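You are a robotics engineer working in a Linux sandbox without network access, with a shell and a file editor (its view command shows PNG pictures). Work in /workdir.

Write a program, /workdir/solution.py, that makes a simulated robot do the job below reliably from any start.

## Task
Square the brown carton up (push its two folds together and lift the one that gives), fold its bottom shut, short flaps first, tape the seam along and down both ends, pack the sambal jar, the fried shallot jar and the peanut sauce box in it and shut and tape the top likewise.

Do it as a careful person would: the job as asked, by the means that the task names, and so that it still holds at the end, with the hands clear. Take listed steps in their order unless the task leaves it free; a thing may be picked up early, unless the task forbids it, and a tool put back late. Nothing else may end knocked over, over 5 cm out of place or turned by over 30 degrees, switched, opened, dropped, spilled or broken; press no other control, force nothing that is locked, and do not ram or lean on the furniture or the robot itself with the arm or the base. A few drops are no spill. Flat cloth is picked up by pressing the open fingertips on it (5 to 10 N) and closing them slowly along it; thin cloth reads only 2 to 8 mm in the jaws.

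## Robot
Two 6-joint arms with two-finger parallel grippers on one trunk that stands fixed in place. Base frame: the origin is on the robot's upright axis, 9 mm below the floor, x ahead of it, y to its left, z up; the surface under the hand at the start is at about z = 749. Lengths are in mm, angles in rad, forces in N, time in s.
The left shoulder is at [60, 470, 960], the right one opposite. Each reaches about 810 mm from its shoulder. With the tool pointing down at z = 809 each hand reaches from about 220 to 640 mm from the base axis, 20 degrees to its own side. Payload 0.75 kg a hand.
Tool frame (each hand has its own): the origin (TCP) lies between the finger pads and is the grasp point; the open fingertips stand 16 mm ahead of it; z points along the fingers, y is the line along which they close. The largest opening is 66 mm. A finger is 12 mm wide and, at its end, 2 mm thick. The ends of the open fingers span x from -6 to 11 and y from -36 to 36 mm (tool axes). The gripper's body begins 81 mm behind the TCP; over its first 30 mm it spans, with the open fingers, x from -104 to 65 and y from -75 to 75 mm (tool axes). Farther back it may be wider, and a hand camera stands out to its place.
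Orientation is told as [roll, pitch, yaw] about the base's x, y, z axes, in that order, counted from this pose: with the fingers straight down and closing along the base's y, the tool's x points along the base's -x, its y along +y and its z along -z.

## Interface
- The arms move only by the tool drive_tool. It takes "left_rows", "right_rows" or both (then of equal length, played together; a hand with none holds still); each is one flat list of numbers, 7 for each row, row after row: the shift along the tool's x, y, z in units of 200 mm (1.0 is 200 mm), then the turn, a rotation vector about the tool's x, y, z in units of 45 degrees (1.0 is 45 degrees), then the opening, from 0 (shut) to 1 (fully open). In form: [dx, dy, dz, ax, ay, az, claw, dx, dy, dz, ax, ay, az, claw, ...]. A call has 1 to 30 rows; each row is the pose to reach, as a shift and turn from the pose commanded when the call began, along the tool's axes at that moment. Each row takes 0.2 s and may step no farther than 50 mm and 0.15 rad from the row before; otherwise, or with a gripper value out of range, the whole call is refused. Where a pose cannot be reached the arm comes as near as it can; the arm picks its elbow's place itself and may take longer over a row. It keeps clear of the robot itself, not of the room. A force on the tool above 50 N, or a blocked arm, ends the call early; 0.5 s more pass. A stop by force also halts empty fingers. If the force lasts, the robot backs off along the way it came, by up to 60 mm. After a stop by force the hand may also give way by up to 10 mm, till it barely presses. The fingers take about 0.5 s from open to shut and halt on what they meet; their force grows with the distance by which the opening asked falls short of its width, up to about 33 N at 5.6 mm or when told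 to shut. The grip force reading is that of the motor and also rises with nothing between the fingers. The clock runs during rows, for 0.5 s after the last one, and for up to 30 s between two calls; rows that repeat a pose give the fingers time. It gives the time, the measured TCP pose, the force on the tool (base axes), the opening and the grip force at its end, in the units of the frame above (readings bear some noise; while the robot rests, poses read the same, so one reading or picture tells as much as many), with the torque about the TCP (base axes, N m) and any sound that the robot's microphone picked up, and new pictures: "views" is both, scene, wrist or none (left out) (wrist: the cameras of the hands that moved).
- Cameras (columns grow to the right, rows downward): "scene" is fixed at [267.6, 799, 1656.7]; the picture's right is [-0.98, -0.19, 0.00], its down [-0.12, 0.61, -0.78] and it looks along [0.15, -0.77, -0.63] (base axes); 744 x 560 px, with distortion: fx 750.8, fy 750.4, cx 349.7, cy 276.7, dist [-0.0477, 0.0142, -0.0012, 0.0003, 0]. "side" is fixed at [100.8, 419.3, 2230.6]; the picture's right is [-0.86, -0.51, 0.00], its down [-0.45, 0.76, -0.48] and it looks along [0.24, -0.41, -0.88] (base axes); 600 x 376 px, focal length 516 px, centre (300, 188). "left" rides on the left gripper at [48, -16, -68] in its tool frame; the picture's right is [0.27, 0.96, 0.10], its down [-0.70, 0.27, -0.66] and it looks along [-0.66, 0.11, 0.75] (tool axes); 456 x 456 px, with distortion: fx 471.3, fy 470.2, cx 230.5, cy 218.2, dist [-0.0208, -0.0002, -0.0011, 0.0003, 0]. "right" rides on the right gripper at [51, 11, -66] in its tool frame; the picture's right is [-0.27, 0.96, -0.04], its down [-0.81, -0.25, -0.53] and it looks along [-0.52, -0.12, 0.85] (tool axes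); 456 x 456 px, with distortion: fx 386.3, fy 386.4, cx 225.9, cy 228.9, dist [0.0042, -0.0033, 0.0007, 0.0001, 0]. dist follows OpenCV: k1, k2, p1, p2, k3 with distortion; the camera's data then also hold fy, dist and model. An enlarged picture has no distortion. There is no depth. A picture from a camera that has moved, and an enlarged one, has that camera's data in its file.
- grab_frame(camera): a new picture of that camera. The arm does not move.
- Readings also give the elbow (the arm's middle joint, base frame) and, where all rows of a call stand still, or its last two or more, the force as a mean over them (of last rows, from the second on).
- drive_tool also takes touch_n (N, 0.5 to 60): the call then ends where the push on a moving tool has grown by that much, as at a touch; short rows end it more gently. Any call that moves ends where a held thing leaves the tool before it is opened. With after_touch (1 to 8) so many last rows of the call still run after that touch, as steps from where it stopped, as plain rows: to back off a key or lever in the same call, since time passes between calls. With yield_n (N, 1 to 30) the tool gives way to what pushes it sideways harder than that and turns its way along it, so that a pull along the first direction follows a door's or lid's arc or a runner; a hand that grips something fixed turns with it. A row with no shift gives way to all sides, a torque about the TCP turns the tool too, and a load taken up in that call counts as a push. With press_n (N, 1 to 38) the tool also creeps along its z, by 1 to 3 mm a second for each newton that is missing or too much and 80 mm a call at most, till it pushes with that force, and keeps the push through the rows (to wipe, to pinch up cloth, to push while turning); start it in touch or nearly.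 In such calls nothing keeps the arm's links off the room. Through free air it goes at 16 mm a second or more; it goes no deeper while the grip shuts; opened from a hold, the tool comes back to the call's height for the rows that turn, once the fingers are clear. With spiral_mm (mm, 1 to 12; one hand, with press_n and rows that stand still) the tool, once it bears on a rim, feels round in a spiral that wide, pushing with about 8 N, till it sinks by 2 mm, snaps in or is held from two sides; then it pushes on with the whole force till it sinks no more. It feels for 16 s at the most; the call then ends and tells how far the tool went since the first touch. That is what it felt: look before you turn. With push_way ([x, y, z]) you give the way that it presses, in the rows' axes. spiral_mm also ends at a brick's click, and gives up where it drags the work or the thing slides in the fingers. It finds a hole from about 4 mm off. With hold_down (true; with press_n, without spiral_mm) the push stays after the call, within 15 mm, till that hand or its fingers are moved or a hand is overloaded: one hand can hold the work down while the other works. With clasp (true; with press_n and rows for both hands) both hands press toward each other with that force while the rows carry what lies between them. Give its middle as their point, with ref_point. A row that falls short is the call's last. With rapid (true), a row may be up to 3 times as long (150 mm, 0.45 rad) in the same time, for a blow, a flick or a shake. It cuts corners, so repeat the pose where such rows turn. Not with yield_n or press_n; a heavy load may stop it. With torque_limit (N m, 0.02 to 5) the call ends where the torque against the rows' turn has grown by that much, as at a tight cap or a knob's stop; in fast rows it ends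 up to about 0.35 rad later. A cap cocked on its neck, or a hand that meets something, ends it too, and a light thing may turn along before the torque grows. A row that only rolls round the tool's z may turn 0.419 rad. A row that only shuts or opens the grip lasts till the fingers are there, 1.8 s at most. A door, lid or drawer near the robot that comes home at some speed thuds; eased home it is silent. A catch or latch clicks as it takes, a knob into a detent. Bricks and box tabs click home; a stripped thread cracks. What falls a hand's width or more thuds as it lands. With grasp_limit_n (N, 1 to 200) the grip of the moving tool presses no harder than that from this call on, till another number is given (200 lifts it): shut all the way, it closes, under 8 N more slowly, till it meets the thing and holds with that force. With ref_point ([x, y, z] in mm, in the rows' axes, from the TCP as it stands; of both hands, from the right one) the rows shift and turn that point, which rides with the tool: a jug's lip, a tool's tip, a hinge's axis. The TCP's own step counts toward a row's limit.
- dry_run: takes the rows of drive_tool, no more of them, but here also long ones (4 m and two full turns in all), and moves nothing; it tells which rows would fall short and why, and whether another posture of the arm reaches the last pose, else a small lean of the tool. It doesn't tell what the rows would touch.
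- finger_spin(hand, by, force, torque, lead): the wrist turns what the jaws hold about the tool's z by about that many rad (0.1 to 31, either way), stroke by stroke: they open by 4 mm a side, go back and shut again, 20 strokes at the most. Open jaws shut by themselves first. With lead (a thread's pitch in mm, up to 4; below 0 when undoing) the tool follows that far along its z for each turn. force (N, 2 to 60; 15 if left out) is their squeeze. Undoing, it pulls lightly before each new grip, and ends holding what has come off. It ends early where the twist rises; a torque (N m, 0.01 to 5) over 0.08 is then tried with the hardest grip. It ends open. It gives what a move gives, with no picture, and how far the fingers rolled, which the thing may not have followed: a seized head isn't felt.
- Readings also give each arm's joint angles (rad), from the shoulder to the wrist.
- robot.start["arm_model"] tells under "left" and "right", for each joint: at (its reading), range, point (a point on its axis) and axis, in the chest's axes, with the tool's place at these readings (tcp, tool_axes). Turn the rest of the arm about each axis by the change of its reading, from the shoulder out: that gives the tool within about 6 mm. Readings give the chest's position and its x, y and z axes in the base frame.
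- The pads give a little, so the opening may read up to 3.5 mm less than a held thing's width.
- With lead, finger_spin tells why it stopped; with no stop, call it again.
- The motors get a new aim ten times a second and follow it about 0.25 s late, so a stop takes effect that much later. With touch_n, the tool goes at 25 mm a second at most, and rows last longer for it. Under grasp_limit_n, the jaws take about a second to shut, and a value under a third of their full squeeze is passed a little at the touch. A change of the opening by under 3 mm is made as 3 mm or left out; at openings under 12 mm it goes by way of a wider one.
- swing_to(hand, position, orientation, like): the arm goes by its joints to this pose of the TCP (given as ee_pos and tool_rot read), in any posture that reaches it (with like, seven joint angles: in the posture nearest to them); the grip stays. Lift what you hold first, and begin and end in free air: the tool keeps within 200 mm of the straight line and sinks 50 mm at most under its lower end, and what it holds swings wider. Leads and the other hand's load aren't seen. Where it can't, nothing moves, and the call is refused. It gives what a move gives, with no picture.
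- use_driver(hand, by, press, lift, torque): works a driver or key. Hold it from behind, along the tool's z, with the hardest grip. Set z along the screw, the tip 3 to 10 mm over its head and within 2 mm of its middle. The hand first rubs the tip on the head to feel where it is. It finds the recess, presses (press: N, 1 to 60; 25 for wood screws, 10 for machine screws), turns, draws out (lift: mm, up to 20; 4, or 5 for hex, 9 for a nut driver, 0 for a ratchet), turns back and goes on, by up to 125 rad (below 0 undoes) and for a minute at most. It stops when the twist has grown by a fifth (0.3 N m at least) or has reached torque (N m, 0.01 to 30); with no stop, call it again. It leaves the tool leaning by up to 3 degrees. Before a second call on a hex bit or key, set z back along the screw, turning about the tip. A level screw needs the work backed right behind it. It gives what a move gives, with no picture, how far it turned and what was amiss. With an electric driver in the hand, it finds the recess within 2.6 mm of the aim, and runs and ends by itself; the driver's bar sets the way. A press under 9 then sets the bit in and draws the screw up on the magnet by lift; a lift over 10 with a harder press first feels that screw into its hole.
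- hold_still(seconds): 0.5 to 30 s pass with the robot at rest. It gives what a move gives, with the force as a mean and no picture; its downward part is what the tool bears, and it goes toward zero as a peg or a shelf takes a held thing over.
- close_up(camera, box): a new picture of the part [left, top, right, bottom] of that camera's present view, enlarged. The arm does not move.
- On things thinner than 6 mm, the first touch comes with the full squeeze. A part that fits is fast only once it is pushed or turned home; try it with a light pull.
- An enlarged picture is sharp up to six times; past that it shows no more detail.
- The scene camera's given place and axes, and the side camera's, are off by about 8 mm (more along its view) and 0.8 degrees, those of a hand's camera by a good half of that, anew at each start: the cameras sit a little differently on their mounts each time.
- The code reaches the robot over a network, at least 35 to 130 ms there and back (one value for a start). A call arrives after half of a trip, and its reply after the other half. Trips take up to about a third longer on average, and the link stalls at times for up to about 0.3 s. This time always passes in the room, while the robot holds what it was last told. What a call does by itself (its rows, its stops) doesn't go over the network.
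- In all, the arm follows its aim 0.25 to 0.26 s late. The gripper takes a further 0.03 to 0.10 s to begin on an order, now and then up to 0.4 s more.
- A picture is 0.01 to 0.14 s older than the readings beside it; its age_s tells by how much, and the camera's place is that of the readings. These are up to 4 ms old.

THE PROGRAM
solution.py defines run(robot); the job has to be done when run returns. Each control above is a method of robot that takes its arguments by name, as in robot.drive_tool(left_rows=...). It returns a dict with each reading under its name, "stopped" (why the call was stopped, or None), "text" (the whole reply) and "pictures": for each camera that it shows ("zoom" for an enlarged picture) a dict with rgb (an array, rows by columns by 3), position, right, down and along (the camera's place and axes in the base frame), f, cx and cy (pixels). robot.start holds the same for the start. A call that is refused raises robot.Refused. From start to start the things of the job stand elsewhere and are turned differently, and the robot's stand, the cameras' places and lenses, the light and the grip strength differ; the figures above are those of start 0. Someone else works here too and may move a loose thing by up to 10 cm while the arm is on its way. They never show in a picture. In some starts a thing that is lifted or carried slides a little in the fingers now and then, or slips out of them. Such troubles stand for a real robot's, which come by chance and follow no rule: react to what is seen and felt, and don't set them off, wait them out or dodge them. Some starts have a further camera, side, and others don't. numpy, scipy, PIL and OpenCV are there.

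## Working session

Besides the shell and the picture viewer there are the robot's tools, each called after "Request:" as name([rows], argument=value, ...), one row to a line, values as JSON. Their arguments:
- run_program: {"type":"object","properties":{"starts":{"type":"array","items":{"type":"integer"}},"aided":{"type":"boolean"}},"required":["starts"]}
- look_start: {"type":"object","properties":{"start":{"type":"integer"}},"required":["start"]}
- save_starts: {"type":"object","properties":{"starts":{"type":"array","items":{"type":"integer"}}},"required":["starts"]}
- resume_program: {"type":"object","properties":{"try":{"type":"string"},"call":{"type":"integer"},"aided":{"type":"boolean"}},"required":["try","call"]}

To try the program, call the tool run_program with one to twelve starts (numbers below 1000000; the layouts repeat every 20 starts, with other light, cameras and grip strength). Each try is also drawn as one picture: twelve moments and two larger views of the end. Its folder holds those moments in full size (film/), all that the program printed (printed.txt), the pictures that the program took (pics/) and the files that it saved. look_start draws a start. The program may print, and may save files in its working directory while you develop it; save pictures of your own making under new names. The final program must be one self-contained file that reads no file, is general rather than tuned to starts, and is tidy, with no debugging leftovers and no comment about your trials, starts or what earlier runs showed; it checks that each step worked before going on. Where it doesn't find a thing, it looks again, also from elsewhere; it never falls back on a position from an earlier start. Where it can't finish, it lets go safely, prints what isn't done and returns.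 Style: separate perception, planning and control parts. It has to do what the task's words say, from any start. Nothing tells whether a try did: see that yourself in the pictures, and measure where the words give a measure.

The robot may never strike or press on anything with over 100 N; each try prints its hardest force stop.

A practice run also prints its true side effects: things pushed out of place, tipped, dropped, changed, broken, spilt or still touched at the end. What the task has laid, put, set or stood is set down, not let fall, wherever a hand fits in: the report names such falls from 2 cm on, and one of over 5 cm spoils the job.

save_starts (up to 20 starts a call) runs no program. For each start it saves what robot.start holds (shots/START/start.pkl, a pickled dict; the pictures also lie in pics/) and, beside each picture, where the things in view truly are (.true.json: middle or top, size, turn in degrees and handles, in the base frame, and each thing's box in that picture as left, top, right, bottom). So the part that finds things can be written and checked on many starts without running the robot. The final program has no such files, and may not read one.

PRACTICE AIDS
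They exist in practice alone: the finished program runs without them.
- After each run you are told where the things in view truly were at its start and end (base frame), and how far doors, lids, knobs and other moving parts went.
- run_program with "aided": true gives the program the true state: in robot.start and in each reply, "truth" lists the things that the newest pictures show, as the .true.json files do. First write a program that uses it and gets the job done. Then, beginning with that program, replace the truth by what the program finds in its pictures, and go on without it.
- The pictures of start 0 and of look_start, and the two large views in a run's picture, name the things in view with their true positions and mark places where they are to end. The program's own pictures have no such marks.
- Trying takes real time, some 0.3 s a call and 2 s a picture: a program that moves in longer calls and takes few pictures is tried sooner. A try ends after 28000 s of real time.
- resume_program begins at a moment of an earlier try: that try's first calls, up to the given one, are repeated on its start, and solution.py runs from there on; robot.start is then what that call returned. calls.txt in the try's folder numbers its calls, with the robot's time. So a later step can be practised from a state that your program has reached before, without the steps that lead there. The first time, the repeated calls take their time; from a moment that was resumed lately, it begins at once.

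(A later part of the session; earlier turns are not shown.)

```bash
cd /workdir && cat src/f_model.py src/d_vision.py src/e_calib.py
```

```text
# ======================================================================================
# Models of the things
# ======================================================================================

SIDES = (X, Y, -X, -Y)                       # outward from a carton's walls; even ones are short
END = {"left": -1, "right": 1}               # the end of the carton at which each hand works
FAR, NEAR = 1, 3                             # its long sides, as it stands before the robot
UPPER, LOWER = 0, 1
JARS, BOX = ("sambal jar", "fried shallot jar"), "peanut sauce box"      # the jar with the redder lid first


@dataclass
class Carton:
    """The carton as a tube. Its frame lies in its middle, with x along its length and z along the tube.

    flaps holds how far each flap is folded in, at the +z end and at the -z end; skew is how
    far the short walls lean toward +x from the wall at -y.
    """
    pose: np.ndarray
    flaps: np.ndarray = field(default_factory=lambda: np.zeros((2, 4)))
    skew: float = 0.

    BOARD, FLAP = 3.6, 71.2
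    HALF = vec(101.8, 71.8, 0)               # to the middle of the board
    HINGE = (44.2, 48.)                      # along z, for short and long flaps
    SPAN = (67.2, 97.3)                      # half of their widths
    OUTER = vec(103.6, 73.6, 50.)            # half of its size when shut
    RIM = HINGE[1] + FLAP

    @classmethod
    def lying(cls, base, skew):
        """The tube on a long wall, given a level frame on the table under that wall's middle."""
        return cls(base @ shift(cls.OUTER[1] * UP) @ spin(0, np.pi / 2), skew=skew)

    def base(self, table):
        return planar(*self.pose[:2, 3], table, heading(self.pose[:, 0]))

    def standing(self):
        return self.pose[2, 2] > .7

    def folded(self):
        """Whether the upper short flaps lie under the long ones, which spring half open till they are taped."""
        return (self.flaps[UPPER] > rad([65, 30, 65, 30])).all()

    def shut(self, end):
        return self.flaps[end].min() > rad(80)

    def askew(self):
        """Whether it stands open at both ends and so far out of square that a push on its short flaps would flatten it."""
        return self.standing() and not self.folded() and not self.shut(LOWER) and self.skew > rad(1.5)

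    def contains(self, good):
        return self.standing() and Box(self.pose, self.OUTER).distance(good.box().pose[:3, 3]) <= 0

    def turned_over(self):
        """The same carton with its frame's z toward its other end."""
        return Carton(self.pose @ spin(0, np.pi), self.flaps[::-1, [0, 3, 2, 1]])

    def wall(self, side):
        """Frame in the middle of a wall, with x outward and z along the tube."""
        shear = np.array([[1, np.sin(self.skew), 0], [0, np.cos(self.skew), 0], [0, 0, 1]])
        foot = -self.HALF * Y
        middle = foot + shear @ (SIDES[side] * self.HALF - foot)
        return self.pose @ planar(*middle, heading(SIDES[side]) - (0 if side % 2 else self.skew))

    def flap(self, side, angle=None, end=UPPER):
        """Frame in the middle of a flap's hinge, with x out of its outer face and z along the flap."""
        angle = self.flaps[end, side] if angle is None else angle
        return self.wall(side) @ spin(0, end * np.pi) @ shift(0, 0, self.HINGE[side % 2]) @ spin(1, -angle)

    def panels(self):
        """Its four walls and eight flaps."""
        half = self.BOARD / 2
        walls = [Box(self.wall(s), vec(half, self.HALF[1 - s % 2], self.HINGE[s % 2])) for s in range(4)]
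        return walls + [Box.spanning((-half, -self.SPAN[s % 2], 0), (half, self.SPAN[s % 2], self.FLAP), self.flap(s, end=e))
                        for e in (UPPER, LOWER) for s in range(4)]

    def bounds(self):
        corners = apply(inv(self.pose), np.concatenate([panel.corners() for panel in self.panels()]))
        return Box.spanning(corners.min(0), corners.max(0), self.pose)


@dataclass
class Good:
    """A jar or box to be packed. Its frame lies under its middle, with x along a box's long side."""
    name: str
    pose: np.ndarray
    size: np.ndarray
    round: bool

    LID = .85                        # of a jar's width

    def fallen(self):
        return self.pose[2, 2] < .7

    def toppled(self):
        """The jar on its side, with its middle over the same spot and its lid toward its frame's x."""
        return replace(self, pose=self.pose @ shift(-self.size[2] / 2, 0, self.size[0] / 2) @ spin(1, np.pi / 2))

    def box(self):
        return (Drum if self.round else Box)(self.pose @ shift(self.size[2] / 2 * UP), self.size / 2)

    def spheres(self):
        radius = self.size[1] / 2 + 5
        ends = vec(0, 0, self.size[2] / 2 - 20) if self.round else vec(self.size[0] / 2 - 20, 0, 0)
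        return np.c_[apply(self.box().pose, [-ends, ends]), [radius, radius]]


@dataclass
class Gun:
    """The tape gun. As it lies on its plate, its frame is under its middle, with x from handle to head.

    After a fall it may rest rolled about that x by some quarter turns.
    """
    pose: np.ndarray
    quarters: int = 0

    ROLLER, ROLLER_RADIUS = vec(141.5, -49.5, 29), 12.
    ROLL, ROLL_RADIUS = vec(36, 9.5, 0), 54.
    TAPE = 48.                       # its width
    MASS, BALANCE = .4, vec(25, 0, 29)
    GRASP = tips_at(vec(-38, -18, 22), TOOL_DOWN)
    HANDLE = Box.spanning((-153, -28.5, 13), (-22, -7, 44))

    @classmethod
    def rests(cls, base):
        """The gun in each way it can rest on a level frame: on either side, on its roller, or at any pitch on its roll's rim."""
        ways = [(0, np.eye(4)), (2, shift(58 * UP)), (3, shift(45 * UP) @ spin(1, rad(-6.4)))]
        ways += [(1, shift(cls.ROLL_RADIUS * UP) @ spin(1, pitch) @ shift(-cls.ROLL[0], 0, cls.ROLL[1]))
                 for pitch in rad(np.linspace(-21.5, 49, 10))]
        return [cls(base @ pose @ spin(0, -quarters * np.pi / 2), quarters) for quarters, pose in ways]

    def boxes(self):
        spans = [((-18, -45, 0), (90, 64, 56)), ((80, -62, 0), (154, -10, 58)), ((-153, -30, 0), (-18, -6, 46))]
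        return [Box.spanning(*span, self.pose) for span in spans]

    def spheres(self):
        spheres = np.r_[[(*(self.ROLL + 32 * along(a) + 29 * UP), 30) for a in np.arange(8) * np.pi / 4],
                        *[beads((135, -42, z, 20), (105, -28, z, 22), 2) for z in (14, 44)],
                        beads((-140, -18, 29, 20), (-30, -18, 29, 20), 6)]
        return np.c_[apply(self.pose, spheres[:, :3]), spheres[:, 3]]


def inside(corner, points):
    """How far points lie inside the table's edges that meet in its near left corner."""
    return (apply(inv(corner), points)[..., :2] * [1, -1]).min(-1)


@dataclass
class Scene:
    """What is known of the table and the things on it."""
    table: float
    fixtures: list                   # boxes round what is to be left alone
    carton: Carton = None
    gun: Gun = None
    goods: dict = field(default_factory=dict)
    packed: list = field(default_factory=list)
    corner: np.ndarray = None        # frame in the table's near left corner
    gun_home: np.ndarray = None      # where the gun lay when it was first taken
    in_hand: str = None

    def loose_goods(self):
        return [good for name, good in self.goods.items() if name not in self.packed]

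    def boxes(self, *but):
        but = (*but, self.in_hand)
        things = {name: [good.box()] for name, good in self.goods.items()}
        things["table"] = [Box.spanning((150, -1200, 0), (1500, 900, self.table))]
        things["carton"] = self.carton.panels() if self.carton else []
        things["gun"] = self.gun.boxes() if self.gun else []
        return self.fixtures + [box for name, boxes in things.items() if name not in but for box in boxes]

# ======================================================================================
# Perception: pictures, edges and model fitting
# ======================================================================================

COLOUR_AXES = np.array([[.33, .33, .33], [1.2, -1.2, 0], [.6, .6, -1.2]], np.float32)
WARMTH = np.float32([0, .5, 1])              # red against blue, from those axes


def camera_pose(picture):
    U, _, V = np.linalg.svd(np.c_[picture["right"], picture["down"], picture["along"]])
    return frame(U @ V, picture["position"])


def sample(image, pixels, mode=cv2.INTER_LINEAR):
    """An image's values at pixels given in an array of any shape; zero outside it."""
    flat = np.asarray(pixels, np.float32).reshape(-1, 2)
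    grid = np.resize(flat, (len(flat) // 1024 + 1, 1024, 2))
    values = cv2.remap(image, grid, None, mode).reshape((-1,) + image.shape[2:])
    return values[:len(flat)].reshape(np.shape(pixels)[:-1] + image.shape[2:])


def edge_directions(colour, shown, blur):
    """Directions across an image's edges, as vectors of the doubled angle with a length of up to one."""
    turned = ((cv2.Sobel(colour, -1, 1, 0) + 1j * cv2.Sobel(colour, -1, 0, 1)) ** 2).sum(2) / 16
    size = np.abs(turned) + 1e-9
    turned = turned / size * np.clip((np.sqrt(size) - .02) / .08, 0, 1) * cv2.erode(shown.astype(np.uint8), np.ones((3, 3)))
    return cv2.GaussianBlur(np.dstack([turned.real, turned.imag]).astype(np.float32), (0, 0), blur)


class View:
    """A picture with its camera's lens and pose, and a mask of what the robot leaves clear."""

    def __init__(self, picture, camera, joints=None):
        self.camera, self.joints = camera, joints
        self.rgb = np.ascontiguousarray(picture["rgb"])
        self.focal = vec(picture["f"], picture.get("fy", picture["f"]))
        self.centre = vec(picture["cx"], picture["cy"]) - .5
        self.dist = np.array(picture.get("dist", np.zeros(5)), float)
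        self.told = self.pose = camera_pose(picture)
        self.colour = cv2.GaussianBlur(self.rgb.astype(np.float32) @ COLOUR_AXES.T, (0, 0), .6)
        self.set_clear(np.ones(self.rgb.shape[:2], np.uint8))

    def set_clear(self, clear):
        self.room = cv2.distanceTransform(np.pad(clear, 1), cv2.DIST_L2, 3)[1:-1, 1:-1].copy()

    @property
    def eye(self):
        return self.pose[:3, 3]

    def depth(self, points):
        return (points - self.eye) @ self.pose[:3, 2]

    def pixel_size(self, points):
        return np.maximum(self.depth(points), 1) / self.focal[0]

    def project(self, points):
        d = (points - self.eye) @ self.pose[:3, :3]
        x, y = np.moveaxis(d[..., :2] / np.maximum(d[..., 2:], 1), -1, 0)
        k1, k2, p1, p2, _ = self.dist
        r = x * x + y * y
        near, grow = r < 1, 1 + k1 * np.minimum(r, 1) + k2 * np.minimum(r, 1) ** 2
        return self.centre + self.focal * np.stack([x * grow + near * (2 * p1 * x * y + p2 * (r + 2 * x * x)),
                                                    y * grow + near * (2 * p2 * x * y + p1 * (r + 2 * y * y))], -1)

    def rays(self, pixels):
        flat = (np.reshape(pixels, (-1, 1, 2)) - self.centre) / self.focal
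        flat = cv2.undistortPoints(flat, np.eye(3), self.dist).reshape(-1, 2)
        return unit(np.c_[flat, np.ones(len(flat))] @ self.pose[:3, :3].T).reshape(np.shape(pixels)[:-1] + (3,))

    def on_level(self, pixels, z):
        rays = self.rays(pixels)
        return self.eye + rays * (z - self.eye[2]) / np.minimum(rays[..., 2:], -1e-3)

    def shows(self, points, margin=2.):
        return (sample(self.room, self.project(points)) > margin) & (self.depth(points) > 20)

    def outline(self, points, tangents):
        """Pixels of edge points, and unit normals of the edges there."""
        pixels = self.project(points)
        return pixels, unit(self.project(points + tangents) - pixels)[..., ::-1] * [1, -1]

    def tones(self, soften, dark=25):
        """The picture in logarithmic brightness and tints, in which light and shade differ little."""
        return cv2.GaussianBlur(np.log(self.rgb.astype(np.float32) + dark) @ COLOUR_AXES.T, (0, 0), soften)

    def cover(self, mask, centres, radii):
        """Blank in a mask the hull of some spheres."""
        front = self.depth(centres) > 12
        if front.any():
            ring = np.array([self.pose[:3, :3] @ along(a) for a in np.arange(8) * np.pi / 4])
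            pixels = self.project(centres[front, None] + radii[front, None, None] * ring).reshape(-1, 2)
            cv2.fillConvexPoly(mask, cv2.convexHull(np.clip(pixels, -8000, 8000).astype(np.int32)), 0)


class Cameras:
    """Takes pictures and gives them their calibrated poses."""

    def __init__(self, rig, start):
        self.rig = rig
        pictures = start["pictures"]
        self.wide = {name: View(pictures[name], name) for name in ("scene", "side") if name in pictures}
        self.fix = {name: np.zeros(6) for name in self.wide}
        self.lens = {h: View(pictures[h], h) for h in HANDS}
        self.on_tool = {h: inv(rig.arms[h].read_pose(start)) @ self.lens[h].told for h in HANDS}

    def mount(self, hand):
        told, error = self.on_tool[hand], self.rig.arms[hand].mount
        return frame(error[:3, :3] @ told[:3, :3], told[:3, 3] + error[:3, 3])

    def place(self, view):
        """Set a view's pose by the calibration as it stands."""
        if view.camera in HANDS:
            view.pose = self.rig.arms[view.camera].tool(view.joints) @ self.mount(view.camera)
        else:
            view.pose = view.told @ nudge(self.fix[view.camera])
        return view

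    def _view(self, picture, camera):
        view = View(picture, camera)
        if camera in HANDS:
            view.joints = self.rig.arms[camera].ideal_joints(view.told @ inv(self.on_tool[camera]),
                                                             self.rig.joints(camera))
        return self.mask_robot(self.place(view))

    def mask_robot(self, view):
        clear = np.ones(view.rgb.shape[:2], np.uint8)
        for hand, arm in self.rig.arms.items():
            frames = arm.links(self.rig.joints(hand))
            parts = arm.parts(self.rig.opening(hand))
            for link, spheres in parts[-2:] if hand == view.camera else parts:
                view.cover(clear, apply(frames[link], spheres[:, :3]), spheres[:, 3] + 3)
        view.set_clear(clear)
        return view

    def take(self, camera):
        return self._view(self.rig.robot.grab_frame(camera=camera)["pictures"][camera], camera)

    def enlarge(self, camera, point, radius):
        """An enlarged picture of a fixed camera round a point."""
        wide = self.place(self.wide[camera])
        size = vec(*wide.rgb.shape[1::-1])
        half = size / size[1] * np.clip(radius / wide.pixel_size(point), size[1] / 12, size[1] / 2)
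        middle = np.clip(wide.project(point), half, size - half)
        box = [int(v) for v in (*(middle - half), *(middle + half))]
        return self._view(self.rig.robot.close_up(camera=camera, box=box)["pictures"]["zoom"], camera)


def solve(residuals, start, scale, softness, mean=None, rounds=2, trust=.5):
    """Robust least squares with a prior (mean, scale) on the unknowns; gives them and their spread."""
    mean = start if mean is None else mean
    z, eye = (start - mean) / scale, np.eye(len(start))
    for _ in range(rounds):
        r = residuals(mean + z * scale)
        J = np.array([(residuals(mean + (z + 1e-3 * e) * scale) - r) / 1e-3 for e in eye]).T
        step = 0 * z
        for _ in range(12):
            weight = trust / (1 + ((r + J @ step) / softness) ** 2)
            H = J.T @ (J * weight[:, None]) + eye
            step = np.linalg.solve(H, -J.T @ (weight * r) - z)
        z = z + step
    residuals(mean + z * scale)
    return mean + z * scale, np.sqrt(np.diag(np.linalg.inv(H))) * scale


class Edges:
    """The picture's edges that lie nearest to a model's edge points, within a reach (pixels).

    With innermost, the first strong edge from the model's inside outward is taken instead.
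    """

    def __init__(self, view, points, tangents, reach, visible=True, innermost=False, weakest=2.5):
        self.view = view
        pixels, normals = view.outline(points, tangents)
        self.shown = view.shows(points, reach + 1) & visible
        pixels, normals = pixels[self.shown], normals[self.shown]
        offsets = np.arange(-reach - 1, reach + 1.01, .5)
        across = pixels[:, None] + offsets[:, None] * normals[:, None]
        profile = np.mean([sample(view.colour, across + t * normals[:, None, ::-1] * [1, -1], cv2.INTER_CUBIC)
                           for t in (-3, -1.5, 0, 1.5, 3)], 0)
        slope = norm(profile[:, 2:] - profile[:, :-2])
        before, here, after, offsets = slope[:, :-2], slope[:, 1:-1], slope[:, 2:], offsets[2:-2]
        floor = np.maximum(weakest, (.4 if innermost else .15) * here.max(1, keepdims=True))
        peak = (here >= before) & (here > after) & (here > floor)
        best = (peak if innermost else peak * np.sqrt(here) * np.exp(-2 * (offsets / reach) ** 2)).argmax(1)
        a, b, c = (v[np.arange(len(best)), best] for v in (before, here, after))
        offset = offsets[best] + .25 * (a - c) / np.minimum(a - 2 * b + c, -1e-6)
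        found = peak.any(1)
        self.index = np.flatnonzero(self.shown)[found]
        self.normals = normals[found]
        self.pixels = (pixels + normals * offset[:, None])[found]

    def misses(self, points):
        return ((self.view.project(points[self.index]) - self.pixels) * self.normals).sum(1)

    def hits(self, points, within=1.):
        return int((np.abs(self.misses(points)) < within).sum())


class Plan:
    """A level grid of square cells, into which views are redrawn as seen from above."""

    def __init__(self, middle, half, cell):
        self.cell = cell
        xs, ys = (np.arange(-h, h, cell) for h in half)
        self.points = np.stack(np.broadcast_arrays(xs[None], ys[:, None], 0.), -1) + middle

    def draw(self, view, image):
        return sample(image, view.project(self.points))

    def edge_field(self, view, blur):
        soften = np.clip(.4 * self.cell / view.pixel_size(self.points.mean((0, 1))), .5, 4)
        return edge_directions(self.draw(view, view.tones(soften)), view.shows(self.points), blur / self.cell)

    def match(self, image, pattern, yaws, scales=(1.,)):
        """Best (score, pose, scale) of a pattern: a function of yaw that gives points and their weights."""
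        best = (-np.inf, None, None)
        for yaw, scale in itertools.product(yaws, scales):
            points, weights = pattern(yaw)
            cells = np.round(points[:, :2] * scale / self.cell).astype(int)
            half = np.abs(cells).max(0)
            kernel = np.zeros((2 * half[1] + 1, 2 * half[0] + 1, image.shape[2]), np.float32)
            np.add.at(kernel, (cells[:, 1] + half[1], cells[:, 0] + half[0]), weights)
            score = sum(cv2.filter2D(image[..., c], -1, kernel[..., c], borderType=cv2.BORDER_CONSTANT)
                        for c in range(image.shape[2]))
            row, column = np.unravel_index(score.argmax(), score.shape)
            if score[row, column] / len(points) > best[0]:
                best = (score[row, column] / len(points), planar(*self.points[row, column], yaw), scale)
        return best


def segments(lines, spacing):
    """Points and tangents along straight lines."""
    points, tangents = [], []
    for a, b in np.asarray(lines, float):
        count = max(1, int(norm(b - a) / spacing))
        points.append(a + (b - a) * ((np.arange(count) + .5) / count)[:, None])
        tangents.append(np.tile(unit(b - a), (count, 1)))
    return np.concatenate(points), np.concatenate(tangents)


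def edge_pattern(points, tangents):
    def pattern(yaw):
        doubled = 2 * (np.arctan2(tangents[:, 1], tangents[:, 0]) + yaw + np.pi / 2)
        return apply(spin(2, yaw), points), np.c_[np.cos(doubled), np.sin(doubled)]
    return pattern


# ======================================================================================
# Perception: the flat carton, and calibration of arms and cameras on it
# ======================================================================================

class Blank:
    """The flat carton's upper outline. Its frame lies on the table under its middle, with x
    from the short panel's fold to the long panel's."""

    TOP, HALF = 12., vec(170.5, 119.3)
    OFFSET, SKEW = 70., rad(88)      # from the middle of the wall underneath; the short walls' lean

    def __init__(self):
        def short(x, y):
            return x, y, 7.2 + .035 * (x + 170)

        def long(x, y):
            return x, y, self.TOP

        lines = [(short(-170.3, -42), short(-170.3, 42)), (long(170.5, 46), long(170.5, -46))]
        for corners in ([short(-167.2, 46), short(-167.2, 115.3), short(-32.8, 115.3), short(-32.8, 48)],
                        [long(-27.3, 50), long(-27.3, 119.3), long(167.2, 119.3), long(167.2, 50)]):
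            mirrored = [(x, -y, z) for x, y, z in corners[::-1]]
            lines += [*itertools.pairwise(corners), *itertools.pairwise(mirrored)]
        self.points, self.tangents = segments(lines, 6)

    def edges(self, view, pose, reach):
        return Edges(view, apply(pose, self.points), self.tangents @ pose[:3, :3].T, reach, innermost=True)

    def agreement(self, view, pose):
        """How many outline points lie on edges of a view, and what share of those shown."""
        edges = self.edges(view, pose, 2.5)
        hits = edges.hits(apply(pose, self.points))
        return hits, hits / max(1, edges.shown.sum())

    def search(self, view, middle, half, yaws, scales, blur):
        """Pixels of the outline's best match in a view, with the pose that it has there."""
        plan = Plan(middle + self.TOP * UP, half, 4.)
        _, pose, scale = plan.match(plan.edge_field(view, blur), edge_pattern(self.points, self.tangents), yaws, scales)
        pose = shift(-self.TOP * UP) @ pose
        return view.project(apply(pose, self.points * [scale, scale, 1])), pose

    def sight(self, view, pose, doubt):
        """Shift and turn a view until the carton at this pose lies on its edges; tells whether it does."""
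        told, points, error = view.pose, apply(pose, self.points), np.zeros(6)

        def moved(v):
            view.pose = told @ nudge(v)
            return view

        for span, blur in ((12, 6), (4, 3.5)):
            pixels, _ = self.search(view, pose[:3, 3], (340, 340), heading(pose[:, 0]) + rad(np.linspace(-span, span, 9)),
                                    (.94, .97, 1., 1.03, 1.06), blur)
            error, _ = solve(lambda v: (moved(v).project(points) - pixels).ravel(), error, doubt, 30,
                             mean=np.zeros(6), rounds=3, trust=.005)
        for reach in (10, 7, 5, 3):
            edges = self.edges(view, pose, reach)
            error, _ = solve(lambda v: moved(v) and edges.misses(points), error, doubt, reach / 6, mean=np.zeros(6))
        hits, share = self.agreement(view, pose)
        return hits > 70 and share > .6 and np.abs(error / doubt).max() < 4.5


BLANK = Blank()
FIXED_DOUBT = vec(8, 8, 14, .014, .014, .014)
HAND_DOUBT = vec(10, 10, 10, .06, .06, .06)


def find_blank(view, table):
    """Rough pose of the flat carton anywhere before the robot, or None."""
    told = view.pose
    _, pose = BLANK.search(view, vec(450, -150, table), (420, 640), rad(np.arange(0, 360, 3)), (1.,), 5)
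    seen = BLANK.sight(view, pose, HAND_DOUBT)
    view.pose = told
    return pose if seen else None


def calibrate(cameras, views, pose, pose_doubt=vec(25, 25, 15, .05)):
    """Fit the errors of both arms and of the fixed cameras, and the flat carton's pose, to views of it.

    Gives that pose and the views that agree with the result.
    """
    arms, fixed = cameras.rig.arms, list(cameras.fix)
    scales = [pose_doubt, *[Arm.ERROR_SCALE] * 2, *[FIXED_DOUBT] * len(fixed)]
    scale, cuts = np.concatenate(scales), np.cumsum([len(s) for s in scales])[:-1]

    def adopt(unknowns):
        change, *errors = np.split(unknowns, cuts)
        for hand, error in zip(HANDS, errors):
            arms[hand].set_error(error)
        cameras.fix.update(zip(fixed, errors[2:]))
        return pose @ planar(*change)

    def fit(unknowns, found, softness):
        def misses(v):
            points = apply(adopt(v), BLANK.points)
            return np.concatenate([cameras.place(e.view) and e.misses(points) for e in found])
        return solve(misses, unknowns, scale, softness, mean=0 * scale)[0]

    unknowns, good = 0 * scale, []
    for _ in range(3):
        now = adopt(unknowns)
        good = [v for v in views if cameras.place(v) in good or BLANK.sight(v, now, HAND_DOUBT)]
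        if not good:
            break
        found = [BLANK.edges(v, now, 3) for v in good]
        for softness in (20, 3, .7):
            unknowns = fit(unknowns, found, softness)
        good = [v for v in views if BLANK.agreement(cameras.place(v), adopt(unknowns))[1] > .5]
        if len(good) == len(views):
            break
    if good:
        unknowns = fit(unknowns, [BLANK.edges(v, adopt(unknowns), 2.5) for v in good], .4)
    return adopt(unknowns), good
```

```bash
cd /workdir && cat src/h2_eyes.py src/e2x_table.py
```

```text
# ======================================================================================
# Control: looking
# ======================================================================================

class Eyes:
    """Takes the cameras to where they see the things, and keeps the scene up to date."""

    def __init__(self, rig):
        self.rig, self.cameras, self.scene = rig, Cameras(rig, rig.robot.start), Scene(TABLE_HEIGHT, UNSURVEYED)
        self.last_carton, self.doubted = None, {}

    def rest(self, *hands):
        for hand in hands:
            travel(self.rig, hand, self.rig.arms[hand].joints(REST[hand]), self.scene.boxes())

    def _space(self, hand):
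        return Space(self.rig, hand, self.scene.boxes(), opening=OPENING)

    def _view_from(self, hand, posture):
        """A list with the hand's view from a posture; empty if it does not get there."""
        try:
            travel(self.rig, hand, posture, self.scene.boxes())
        except Trouble:
            return []
        self.rig.open(hand, OPENING)
        return [self.cameras.take(hand)]

    def _look(self, hand, target, ray, distance):
        posture = viewpoint(self.cameras, self._space(hand), target, ray, distance)
        return [] if posture is None else self._view_from(hand, posture)

    def _overview(self, target, radius):
        """Enlarged views from those fixed cameras that see a point."""
        cameras = self.cameras
        return [cameras.enlarge(name, target, radius) for name, wide in cameras.wide.items()
                if cameras.mask_robot(cameras.place(wide)).shows(target)]

    def _search(self, name, hand, place, find, views=()):
        """What a function finds in some views. While it finds nothing, a hand looks at a place from ever other sides."""
        outward = heading(place - self.rig.arms[hand].shoulder)
        found = find(views) if views else None
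        for turn, tilt, distance in ((0, 10, 480), (50, 35, 520), (-50, 35, 520), (0, 45, 600)):
            if found is None:
                views = self._look(hand, place, lean(along(outward + rad(turn)), rad(tilt)), distance)
                views += self._overview(place, 260)
                found = find(views) if views else None
        require(found is not None, f"the {name} is not to be seen")
        return found

    # ---- At the start

    def calibrate(self):
        """Look at the flat carton from all round till all cameras agree on it; gives those views."""
        rig, cameras, scene = self.rig, self.cameras, self.scene

        def find(views):
            return next((pose for pose in (find_blank(view, scene.table) for view in views) if pose is not None), None)

        for seed in range(4):
            self.rest(*HANDS)
            place = station(SQUARING, scene.table)[:3, 3] - 150 * Y
            pose = self._search("carton", "right", place, find, [cameras.take(name) for name in cameras.wide])
            self.rest("right")
            before, views = self._overview(pose[:3, 3], 260), []
            for hand in HANDS:
                postures = viewpoints(cameras, self._space(hand), pose[:3, 3], seed)
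                for posture in most_varied(postures, 7 + seed, rig.drives[hand].goal):
                    views += self._view_from(hand, posture)
                self.rest(hand)
            pose, good = calibrate(cameras, before + views + self._overview(pose[:3, 3], 260), pose)
            count = collections.Counter(view.camera for view in good)
            if all(count[hand] >= 5 for hand in HANDS) and all(count[name] != 1 for name in cameras.wide):
                scene.table, scene.carton = pose[2, 3], Carton.lying(pose @ shift(-Blank.OFFSET * X), Blank.SKEW)
                self.last_carton = copy.deepcopy(scene.carton)
                return good
        raise Trouble("the cameras do not agree on the flat carton")

    def survey(self):
        """Find the things, the table's edges and what else stands on it."""
        scene, around = self.scene, self.calibrate()
        views = [self.cameras.take(name) for name in self.cameras.wide]
        for hand in HANDS:
            for x, y, toward in SURVEY[hand]:
                views += self._look(hand, vec(x, y, scene.table), lean(along(rad(toward)), rad(18)), 540)
            self.rest(hand)
        self.find_goods(views)
        self.find_gun(views)
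        things = [scene.carton.base(scene.table), scene.gun.pose, *(good.pose for good in scene.goods.values())]
        scene.corner = find_table_corner(views, np.array(things)[:, :3, 3])
        known = [scene.carton.bounds(), *scene.gun.boxes(), *(good.box() for good in scene.goods.values())]
        scene.fixtures = find_fixtures(views + around, scene.corner, known)

    # ---- Finding things anew

    def _last_place(self, names):
        known = [self.scene.goods[name].pose[:3, 3] for name in names if name in self.scene.goods]
        return np.mean(known, 0) if known else vec(*GOODS_AREA[0], self.scene.table)

    def find_goods(self, views=()):
        """Find the goods that are not packed yet."""
        if BOX not in self.scene.packed:
            self.find_box(views)
        jars = [name for name in JARS if name not in self.scene.packed]
        if jars:
            self.find_jars(jars, views)

    def find_jars(self, names, views):
        scene = self.scene
        others = [good.box() for good in scene.goods.values() if good.name not in names]

        def find(views):
            for fallen in (False, True):
                jars = [jar for jar in find_jars(views, vec(*GOODS_AREA[0], scene.table), GOODS_AREA[1], fallen)
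                        if all(box.distance(jar.box().pose[:3, 3]) > 10 for box in others)]
                if len(jars) >= len(names):
                    return sorted(sorted(jars, key=scene.carton.contains)[:len(names)], key=lambda jar: -redness(views, jar))
            return None

        for name, jar in zip(names, self._search(" or the ".join(names), "left", self._last_place(names), find, views)):
            scene.goods[name] = replace(jar, name=name)

    def find_box(self, views=()):
        find = functools.partial(find_box, place=vec(*GOODS_AREA[0], self.scene.table), half=GOODS_AREA[1])
        self.scene.goods[BOX] = self._search(BOX, "left", self._last_place([BOX]), find, views)

    def find_packed(self, name):
        """Find a good in the carton, where it was set down."""
        good, others = self.scene.goods[name], self.scene.boxes("table", name)
        self.scene.goods[name] = self._search(
            name, "left", good.pose[:3, 3], lambda views: find_near(Sight(views, good.pose[:3, 3], others), good))

    def find_gun(self, views=()):
        scene = self.scene
        place = vec(*(scene.gun.pose[:2, 3] if scene.gun else GUN_AREA[0]), scene.table)

        def find(views):
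            return find_gun(views, place, GUN_AREA[1]) or find_fallen_gun(views, place, (250, 250))

        scene.gun = self._search("tape gun", "right", place, find, views)

    def find_carton(self):
        """Find the carton and its shape: as it is meant to be now, or as it was last seen."""
        scene = self.scene
        middle = scene.carton.bounds().pose[:3, 3]
        for turn, tilt, distance in ((72, 42, 430), (45, 30, 520), (95, 25, 480)):
            views = [view for hand in HANDS
                     for view in self._look(hand, middle, lean(along(END[hand] * rad(turn)), rad(tilt)), distance)]
            views += self._overview(middle, 230)
            carton = views and find_carton(views, [scene.carton, self.last_carton], scene.boxes("table", "carton"))
            if carton:
                scene.carton, self.last_carton = carton, copy.deepcopy(carton)
                return
        raise Trouble("the carton is not to be seen")

    def review(self):
        self.find_carton()
        self.find_goods()
        self.find_gun()

    # ---- A last look from close by, before a hand takes hold

    def _confirm(self, name, thing, views):
        """A thing as some views have it. One that they miss is doubted, unless it has since been found in the same place."""
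        found = find_near(Sight(views, thing.pose[:3, 3]), thing)
        if found is None and (name not in self.doubted or gap(self.doubted[name], thing.pose)[0] > 8):
            self.doubted[name] = thing.pose
            raise Trouble(f"the {name} is not where it was")
        return found or thing

    def check_good(self, name, hand):
        self.scene.goods[name] = self._confirm(name, self.scene.goods[name], [self.cameras.take(hand)])
        return self.scene.goods[name]

    def check_gun(self):
        self.scene.gun = self._confirm("tape gun", self.scene.gun, [self.cameras.take("right")])
        return self.scene.gun

    def check_carton(self, *hands):
        carton = self.scene.carton
        self._confirm("carton", carton, [*map(self.cameras.take, hands), *self._overview(carton.pose[:3, 3], 230)])

    def check_hold(self):
        """The right hand's pose on the gun that hangs from it, as the left hand sees the roller."""
        view, gun = self.cameras.take("left"), Gun(self.rig.tool("right") @ inv(Gun.GRASP))
        off = find_roller(view, gun)
        if off is None:
            return Gun.GRASP
        tipped = about(Gun.GRASP[:3, 3], np.clip(-off[2] / norm(Gun.ROLLER - Gun.GRASP[:3, 3]), -.1, .1) * Y)
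        return inv(shift(Gun.ROLLER + off - apply(tipped, Gun.ROLLER)) @ tipped) @ Gun.GRASP

    def check_tape(self):
        """Whether tape is seen all along the upper seam and down both ends."""
        carton = self.scene.carton
        middle, length = carton.pose[:3, 3], carton.pose[:3, 0]
        views = [view for hand in HANDS for view in self._look(hand, middle, lean(-END[hand] * length, rad(45)), 420)]
        return np.min(tape_contrast(views + self._overview(middle, 230), carton)) > .14

# ======================================================================================
# Perception: the table and what else is on it
# ======================================================================================

def find_table_corner(views, places):
    """Frame in the table's near left corner, where its wood ends, given some places that are on it."""
    plan, warming = Plan(vec(places[:, 0].min() + 100, places[:, 1].max() - 150, places[0, 2]), (400, 800), 4.), 0
    for view in views:
        shown = view.shows(plan.points) & ~TRUNK.hides(plan.points, view.eye)
        warmth = cv2.GaussianBlur(plan.draw(view, view.tones(1) @ WARMTH), (0, 0), 1)
        slope = np.dstack(np.gradient(warmth)[::-1]) * cv2.erode(np.uint8(shown), np.ones((7, 7)))[..., None]
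        slope = slope - cv2.GaussianBlur(slope, (0, 0), 4)
        warming = warming + np.float32(unit(slope) * np.clip((norm(slope) - .004) / .03, 0, 1)[..., None])

    def edge(inward, least):
        """How clearly (and where) the wood begins along a direction, at least some way before all the places."""
        depth = plan.points @ inward
        lines = np.arange((places @ inward).min() - least, depth.min(), -4)[::-1]
        profile, _ = np.histogram(depth, lines, weights=warming @ inward[:2])
        return profile.max(), (lines[profile.argmax()] + 2) * inward

    corners = []
    for yaw in rad(np.arange(-24, 24.1, .5)):
        (front, x), (left, y) = edge(along(yaw), 10), edge(along(yaw - np.pi / 2), 35)
        corners.append((front + left, planar(*(x + y)[:2], places[0, 2], yaw)))
    return max(corners, key=lambda corner: corner[0])[1]


def clutter_mask(view, table, known):
    """Where a view shows, apart from some known boxes, something with far more sharp edges than a table top has."""
    free = np.uint8(view.room > 3)
    for box in known:
        view.cover(free, box.corners(), np.full(8, 12.))
    scale = min(1, norm(view.eye - view.on_level(view.centre, table)) / view.focal[0] / 2.5)
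    tones = view.tones(.5, 50) * np.float32([1, 1, .4])
    tones, free = (cv2.resize(image, None, fx=scale, fy=scale, interpolation=cv2.INTER_AREA) for image in (tones, free))
    mask = free * (np.hypot(norm(cv2.Sobel(tones, -1, 1, 0)), norm(cv2.Sobel(tones, -1, 0, 1))) > .5)
    for operation, size in ((cv2.MORPH_CLOSE, 31), (cv2.MORPH_OPEN, 11)):
        mask = cv2.morphologyEx(mask, operation, cv2.getStructuringElement(cv2.MORPH_ELLIPSE, (size, size)))
    return cv2.resize(mask * free + 2 * (1 - free), view.room.shape[::-1], interpolation=cv2.INTER_NEAREST)


def accord(views, points):
    """For the cells of a level grid, how alike the views look round them; they do where a surface is."""
    total, energy = 0, 0
    for view in views:
        image = sample(view.colour[..., 0], view.project(points))
        detail = np.tanh((image - cv2.GaussianBlur(image, (0, 0), 2.5)) / 20) * view.shows(points, 8)
        total, energy = total + detail, energy + detail ** 2
    return cv2.GaussianBlur(total ** 2 - energy, (0, 0), 4) / (cv2.GaussianBlur(energy, (0, 0), 4) + .2)


def heap_on(cells, heights):
    """Two boxes round a slice of a heap: a low one, and a high one that begins a little farther back."""
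    top = 1.2 * np.percentile(heights, 80) + 15
    return [Box.spanning(cells.min(0) + (back, -3, 0), cells.max(0) + (back + 6, 3, share * top)) for back, share in ((-3, .6), (27, 1))]


def board_on(cells):
    """A list with a box round the leaflet, which leans back, if some cells of the table begin at its long straight foot."""
    front = np.array([cells[cells[:, 1] == y].min(0) for y in np.unique(cells[:, 1])])

    def foot(yaw, within=12):
        turned = apply(spin(2, -yaw), front)
        return turned[np.abs(turned[:, 0] - np.percentile(turned[:, 0], 20)) < within]

    yaw = max(rad(np.arange(-25, 31)), key=lambda yaw: len(foot(yaw, 4)))
    if len(foot(yaw)) < 45:
        return []
    base = spin(2, yaw) @ shift(foot(yaw)[:, 0].mean(), *foot(yaw)[:, 1:].min(0)) @ spin(1, rad(15))
    return [Box.spanning((0, -15, 0), (200, np.ptp(foot(yaw)[:, 1]) + 15, 330), base)]


def find_fixtures(views, corner, known):
    """Boxes round what else stands on the table: it looks cluttered in nearly all views, and is as high as they accord."""
    table = corner[2, 3]
    points, heights = Plan(vec(520, -150, table), (300, 800), 5.).points, np.arange(10, 290, 10)
    cluttered, clear = 0, 0
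    for view in views:
        looks, shown = sample(clutter_mask(view, table, known), view.project(points), cv2.INTER_NEAREST), view.shows(points)
        cluttered, clear = cluttered + (shown & (looks == 1)), clear + (shown & (looks == 0))
    foot = np.uint8((cluttered >= 2) & (cluttered > 2 * clear) & (inside(corner @ shift(50 * X), points) > 20))
    count, patches = cv2.connectedComponents(cv2.morphologyEx(foot, cv2.MORPH_OPEN, np.ones((7, 7))))
    tops = heights[np.argmax([accord(views, points + height * UP) for height in heights], 0)]
    strips, boxes = np.indices(foot.shape)[0] // 10, []
    for patch in (patches == label for label in range(1, count)):
        slices = [patch & (strips == strip) for strip in np.unique(strips[patch])]
        boxes += board_on(points[patch]) or [box for cells in slices for box in heap_on(points[cells], tops[cells])]
    return boxes
```

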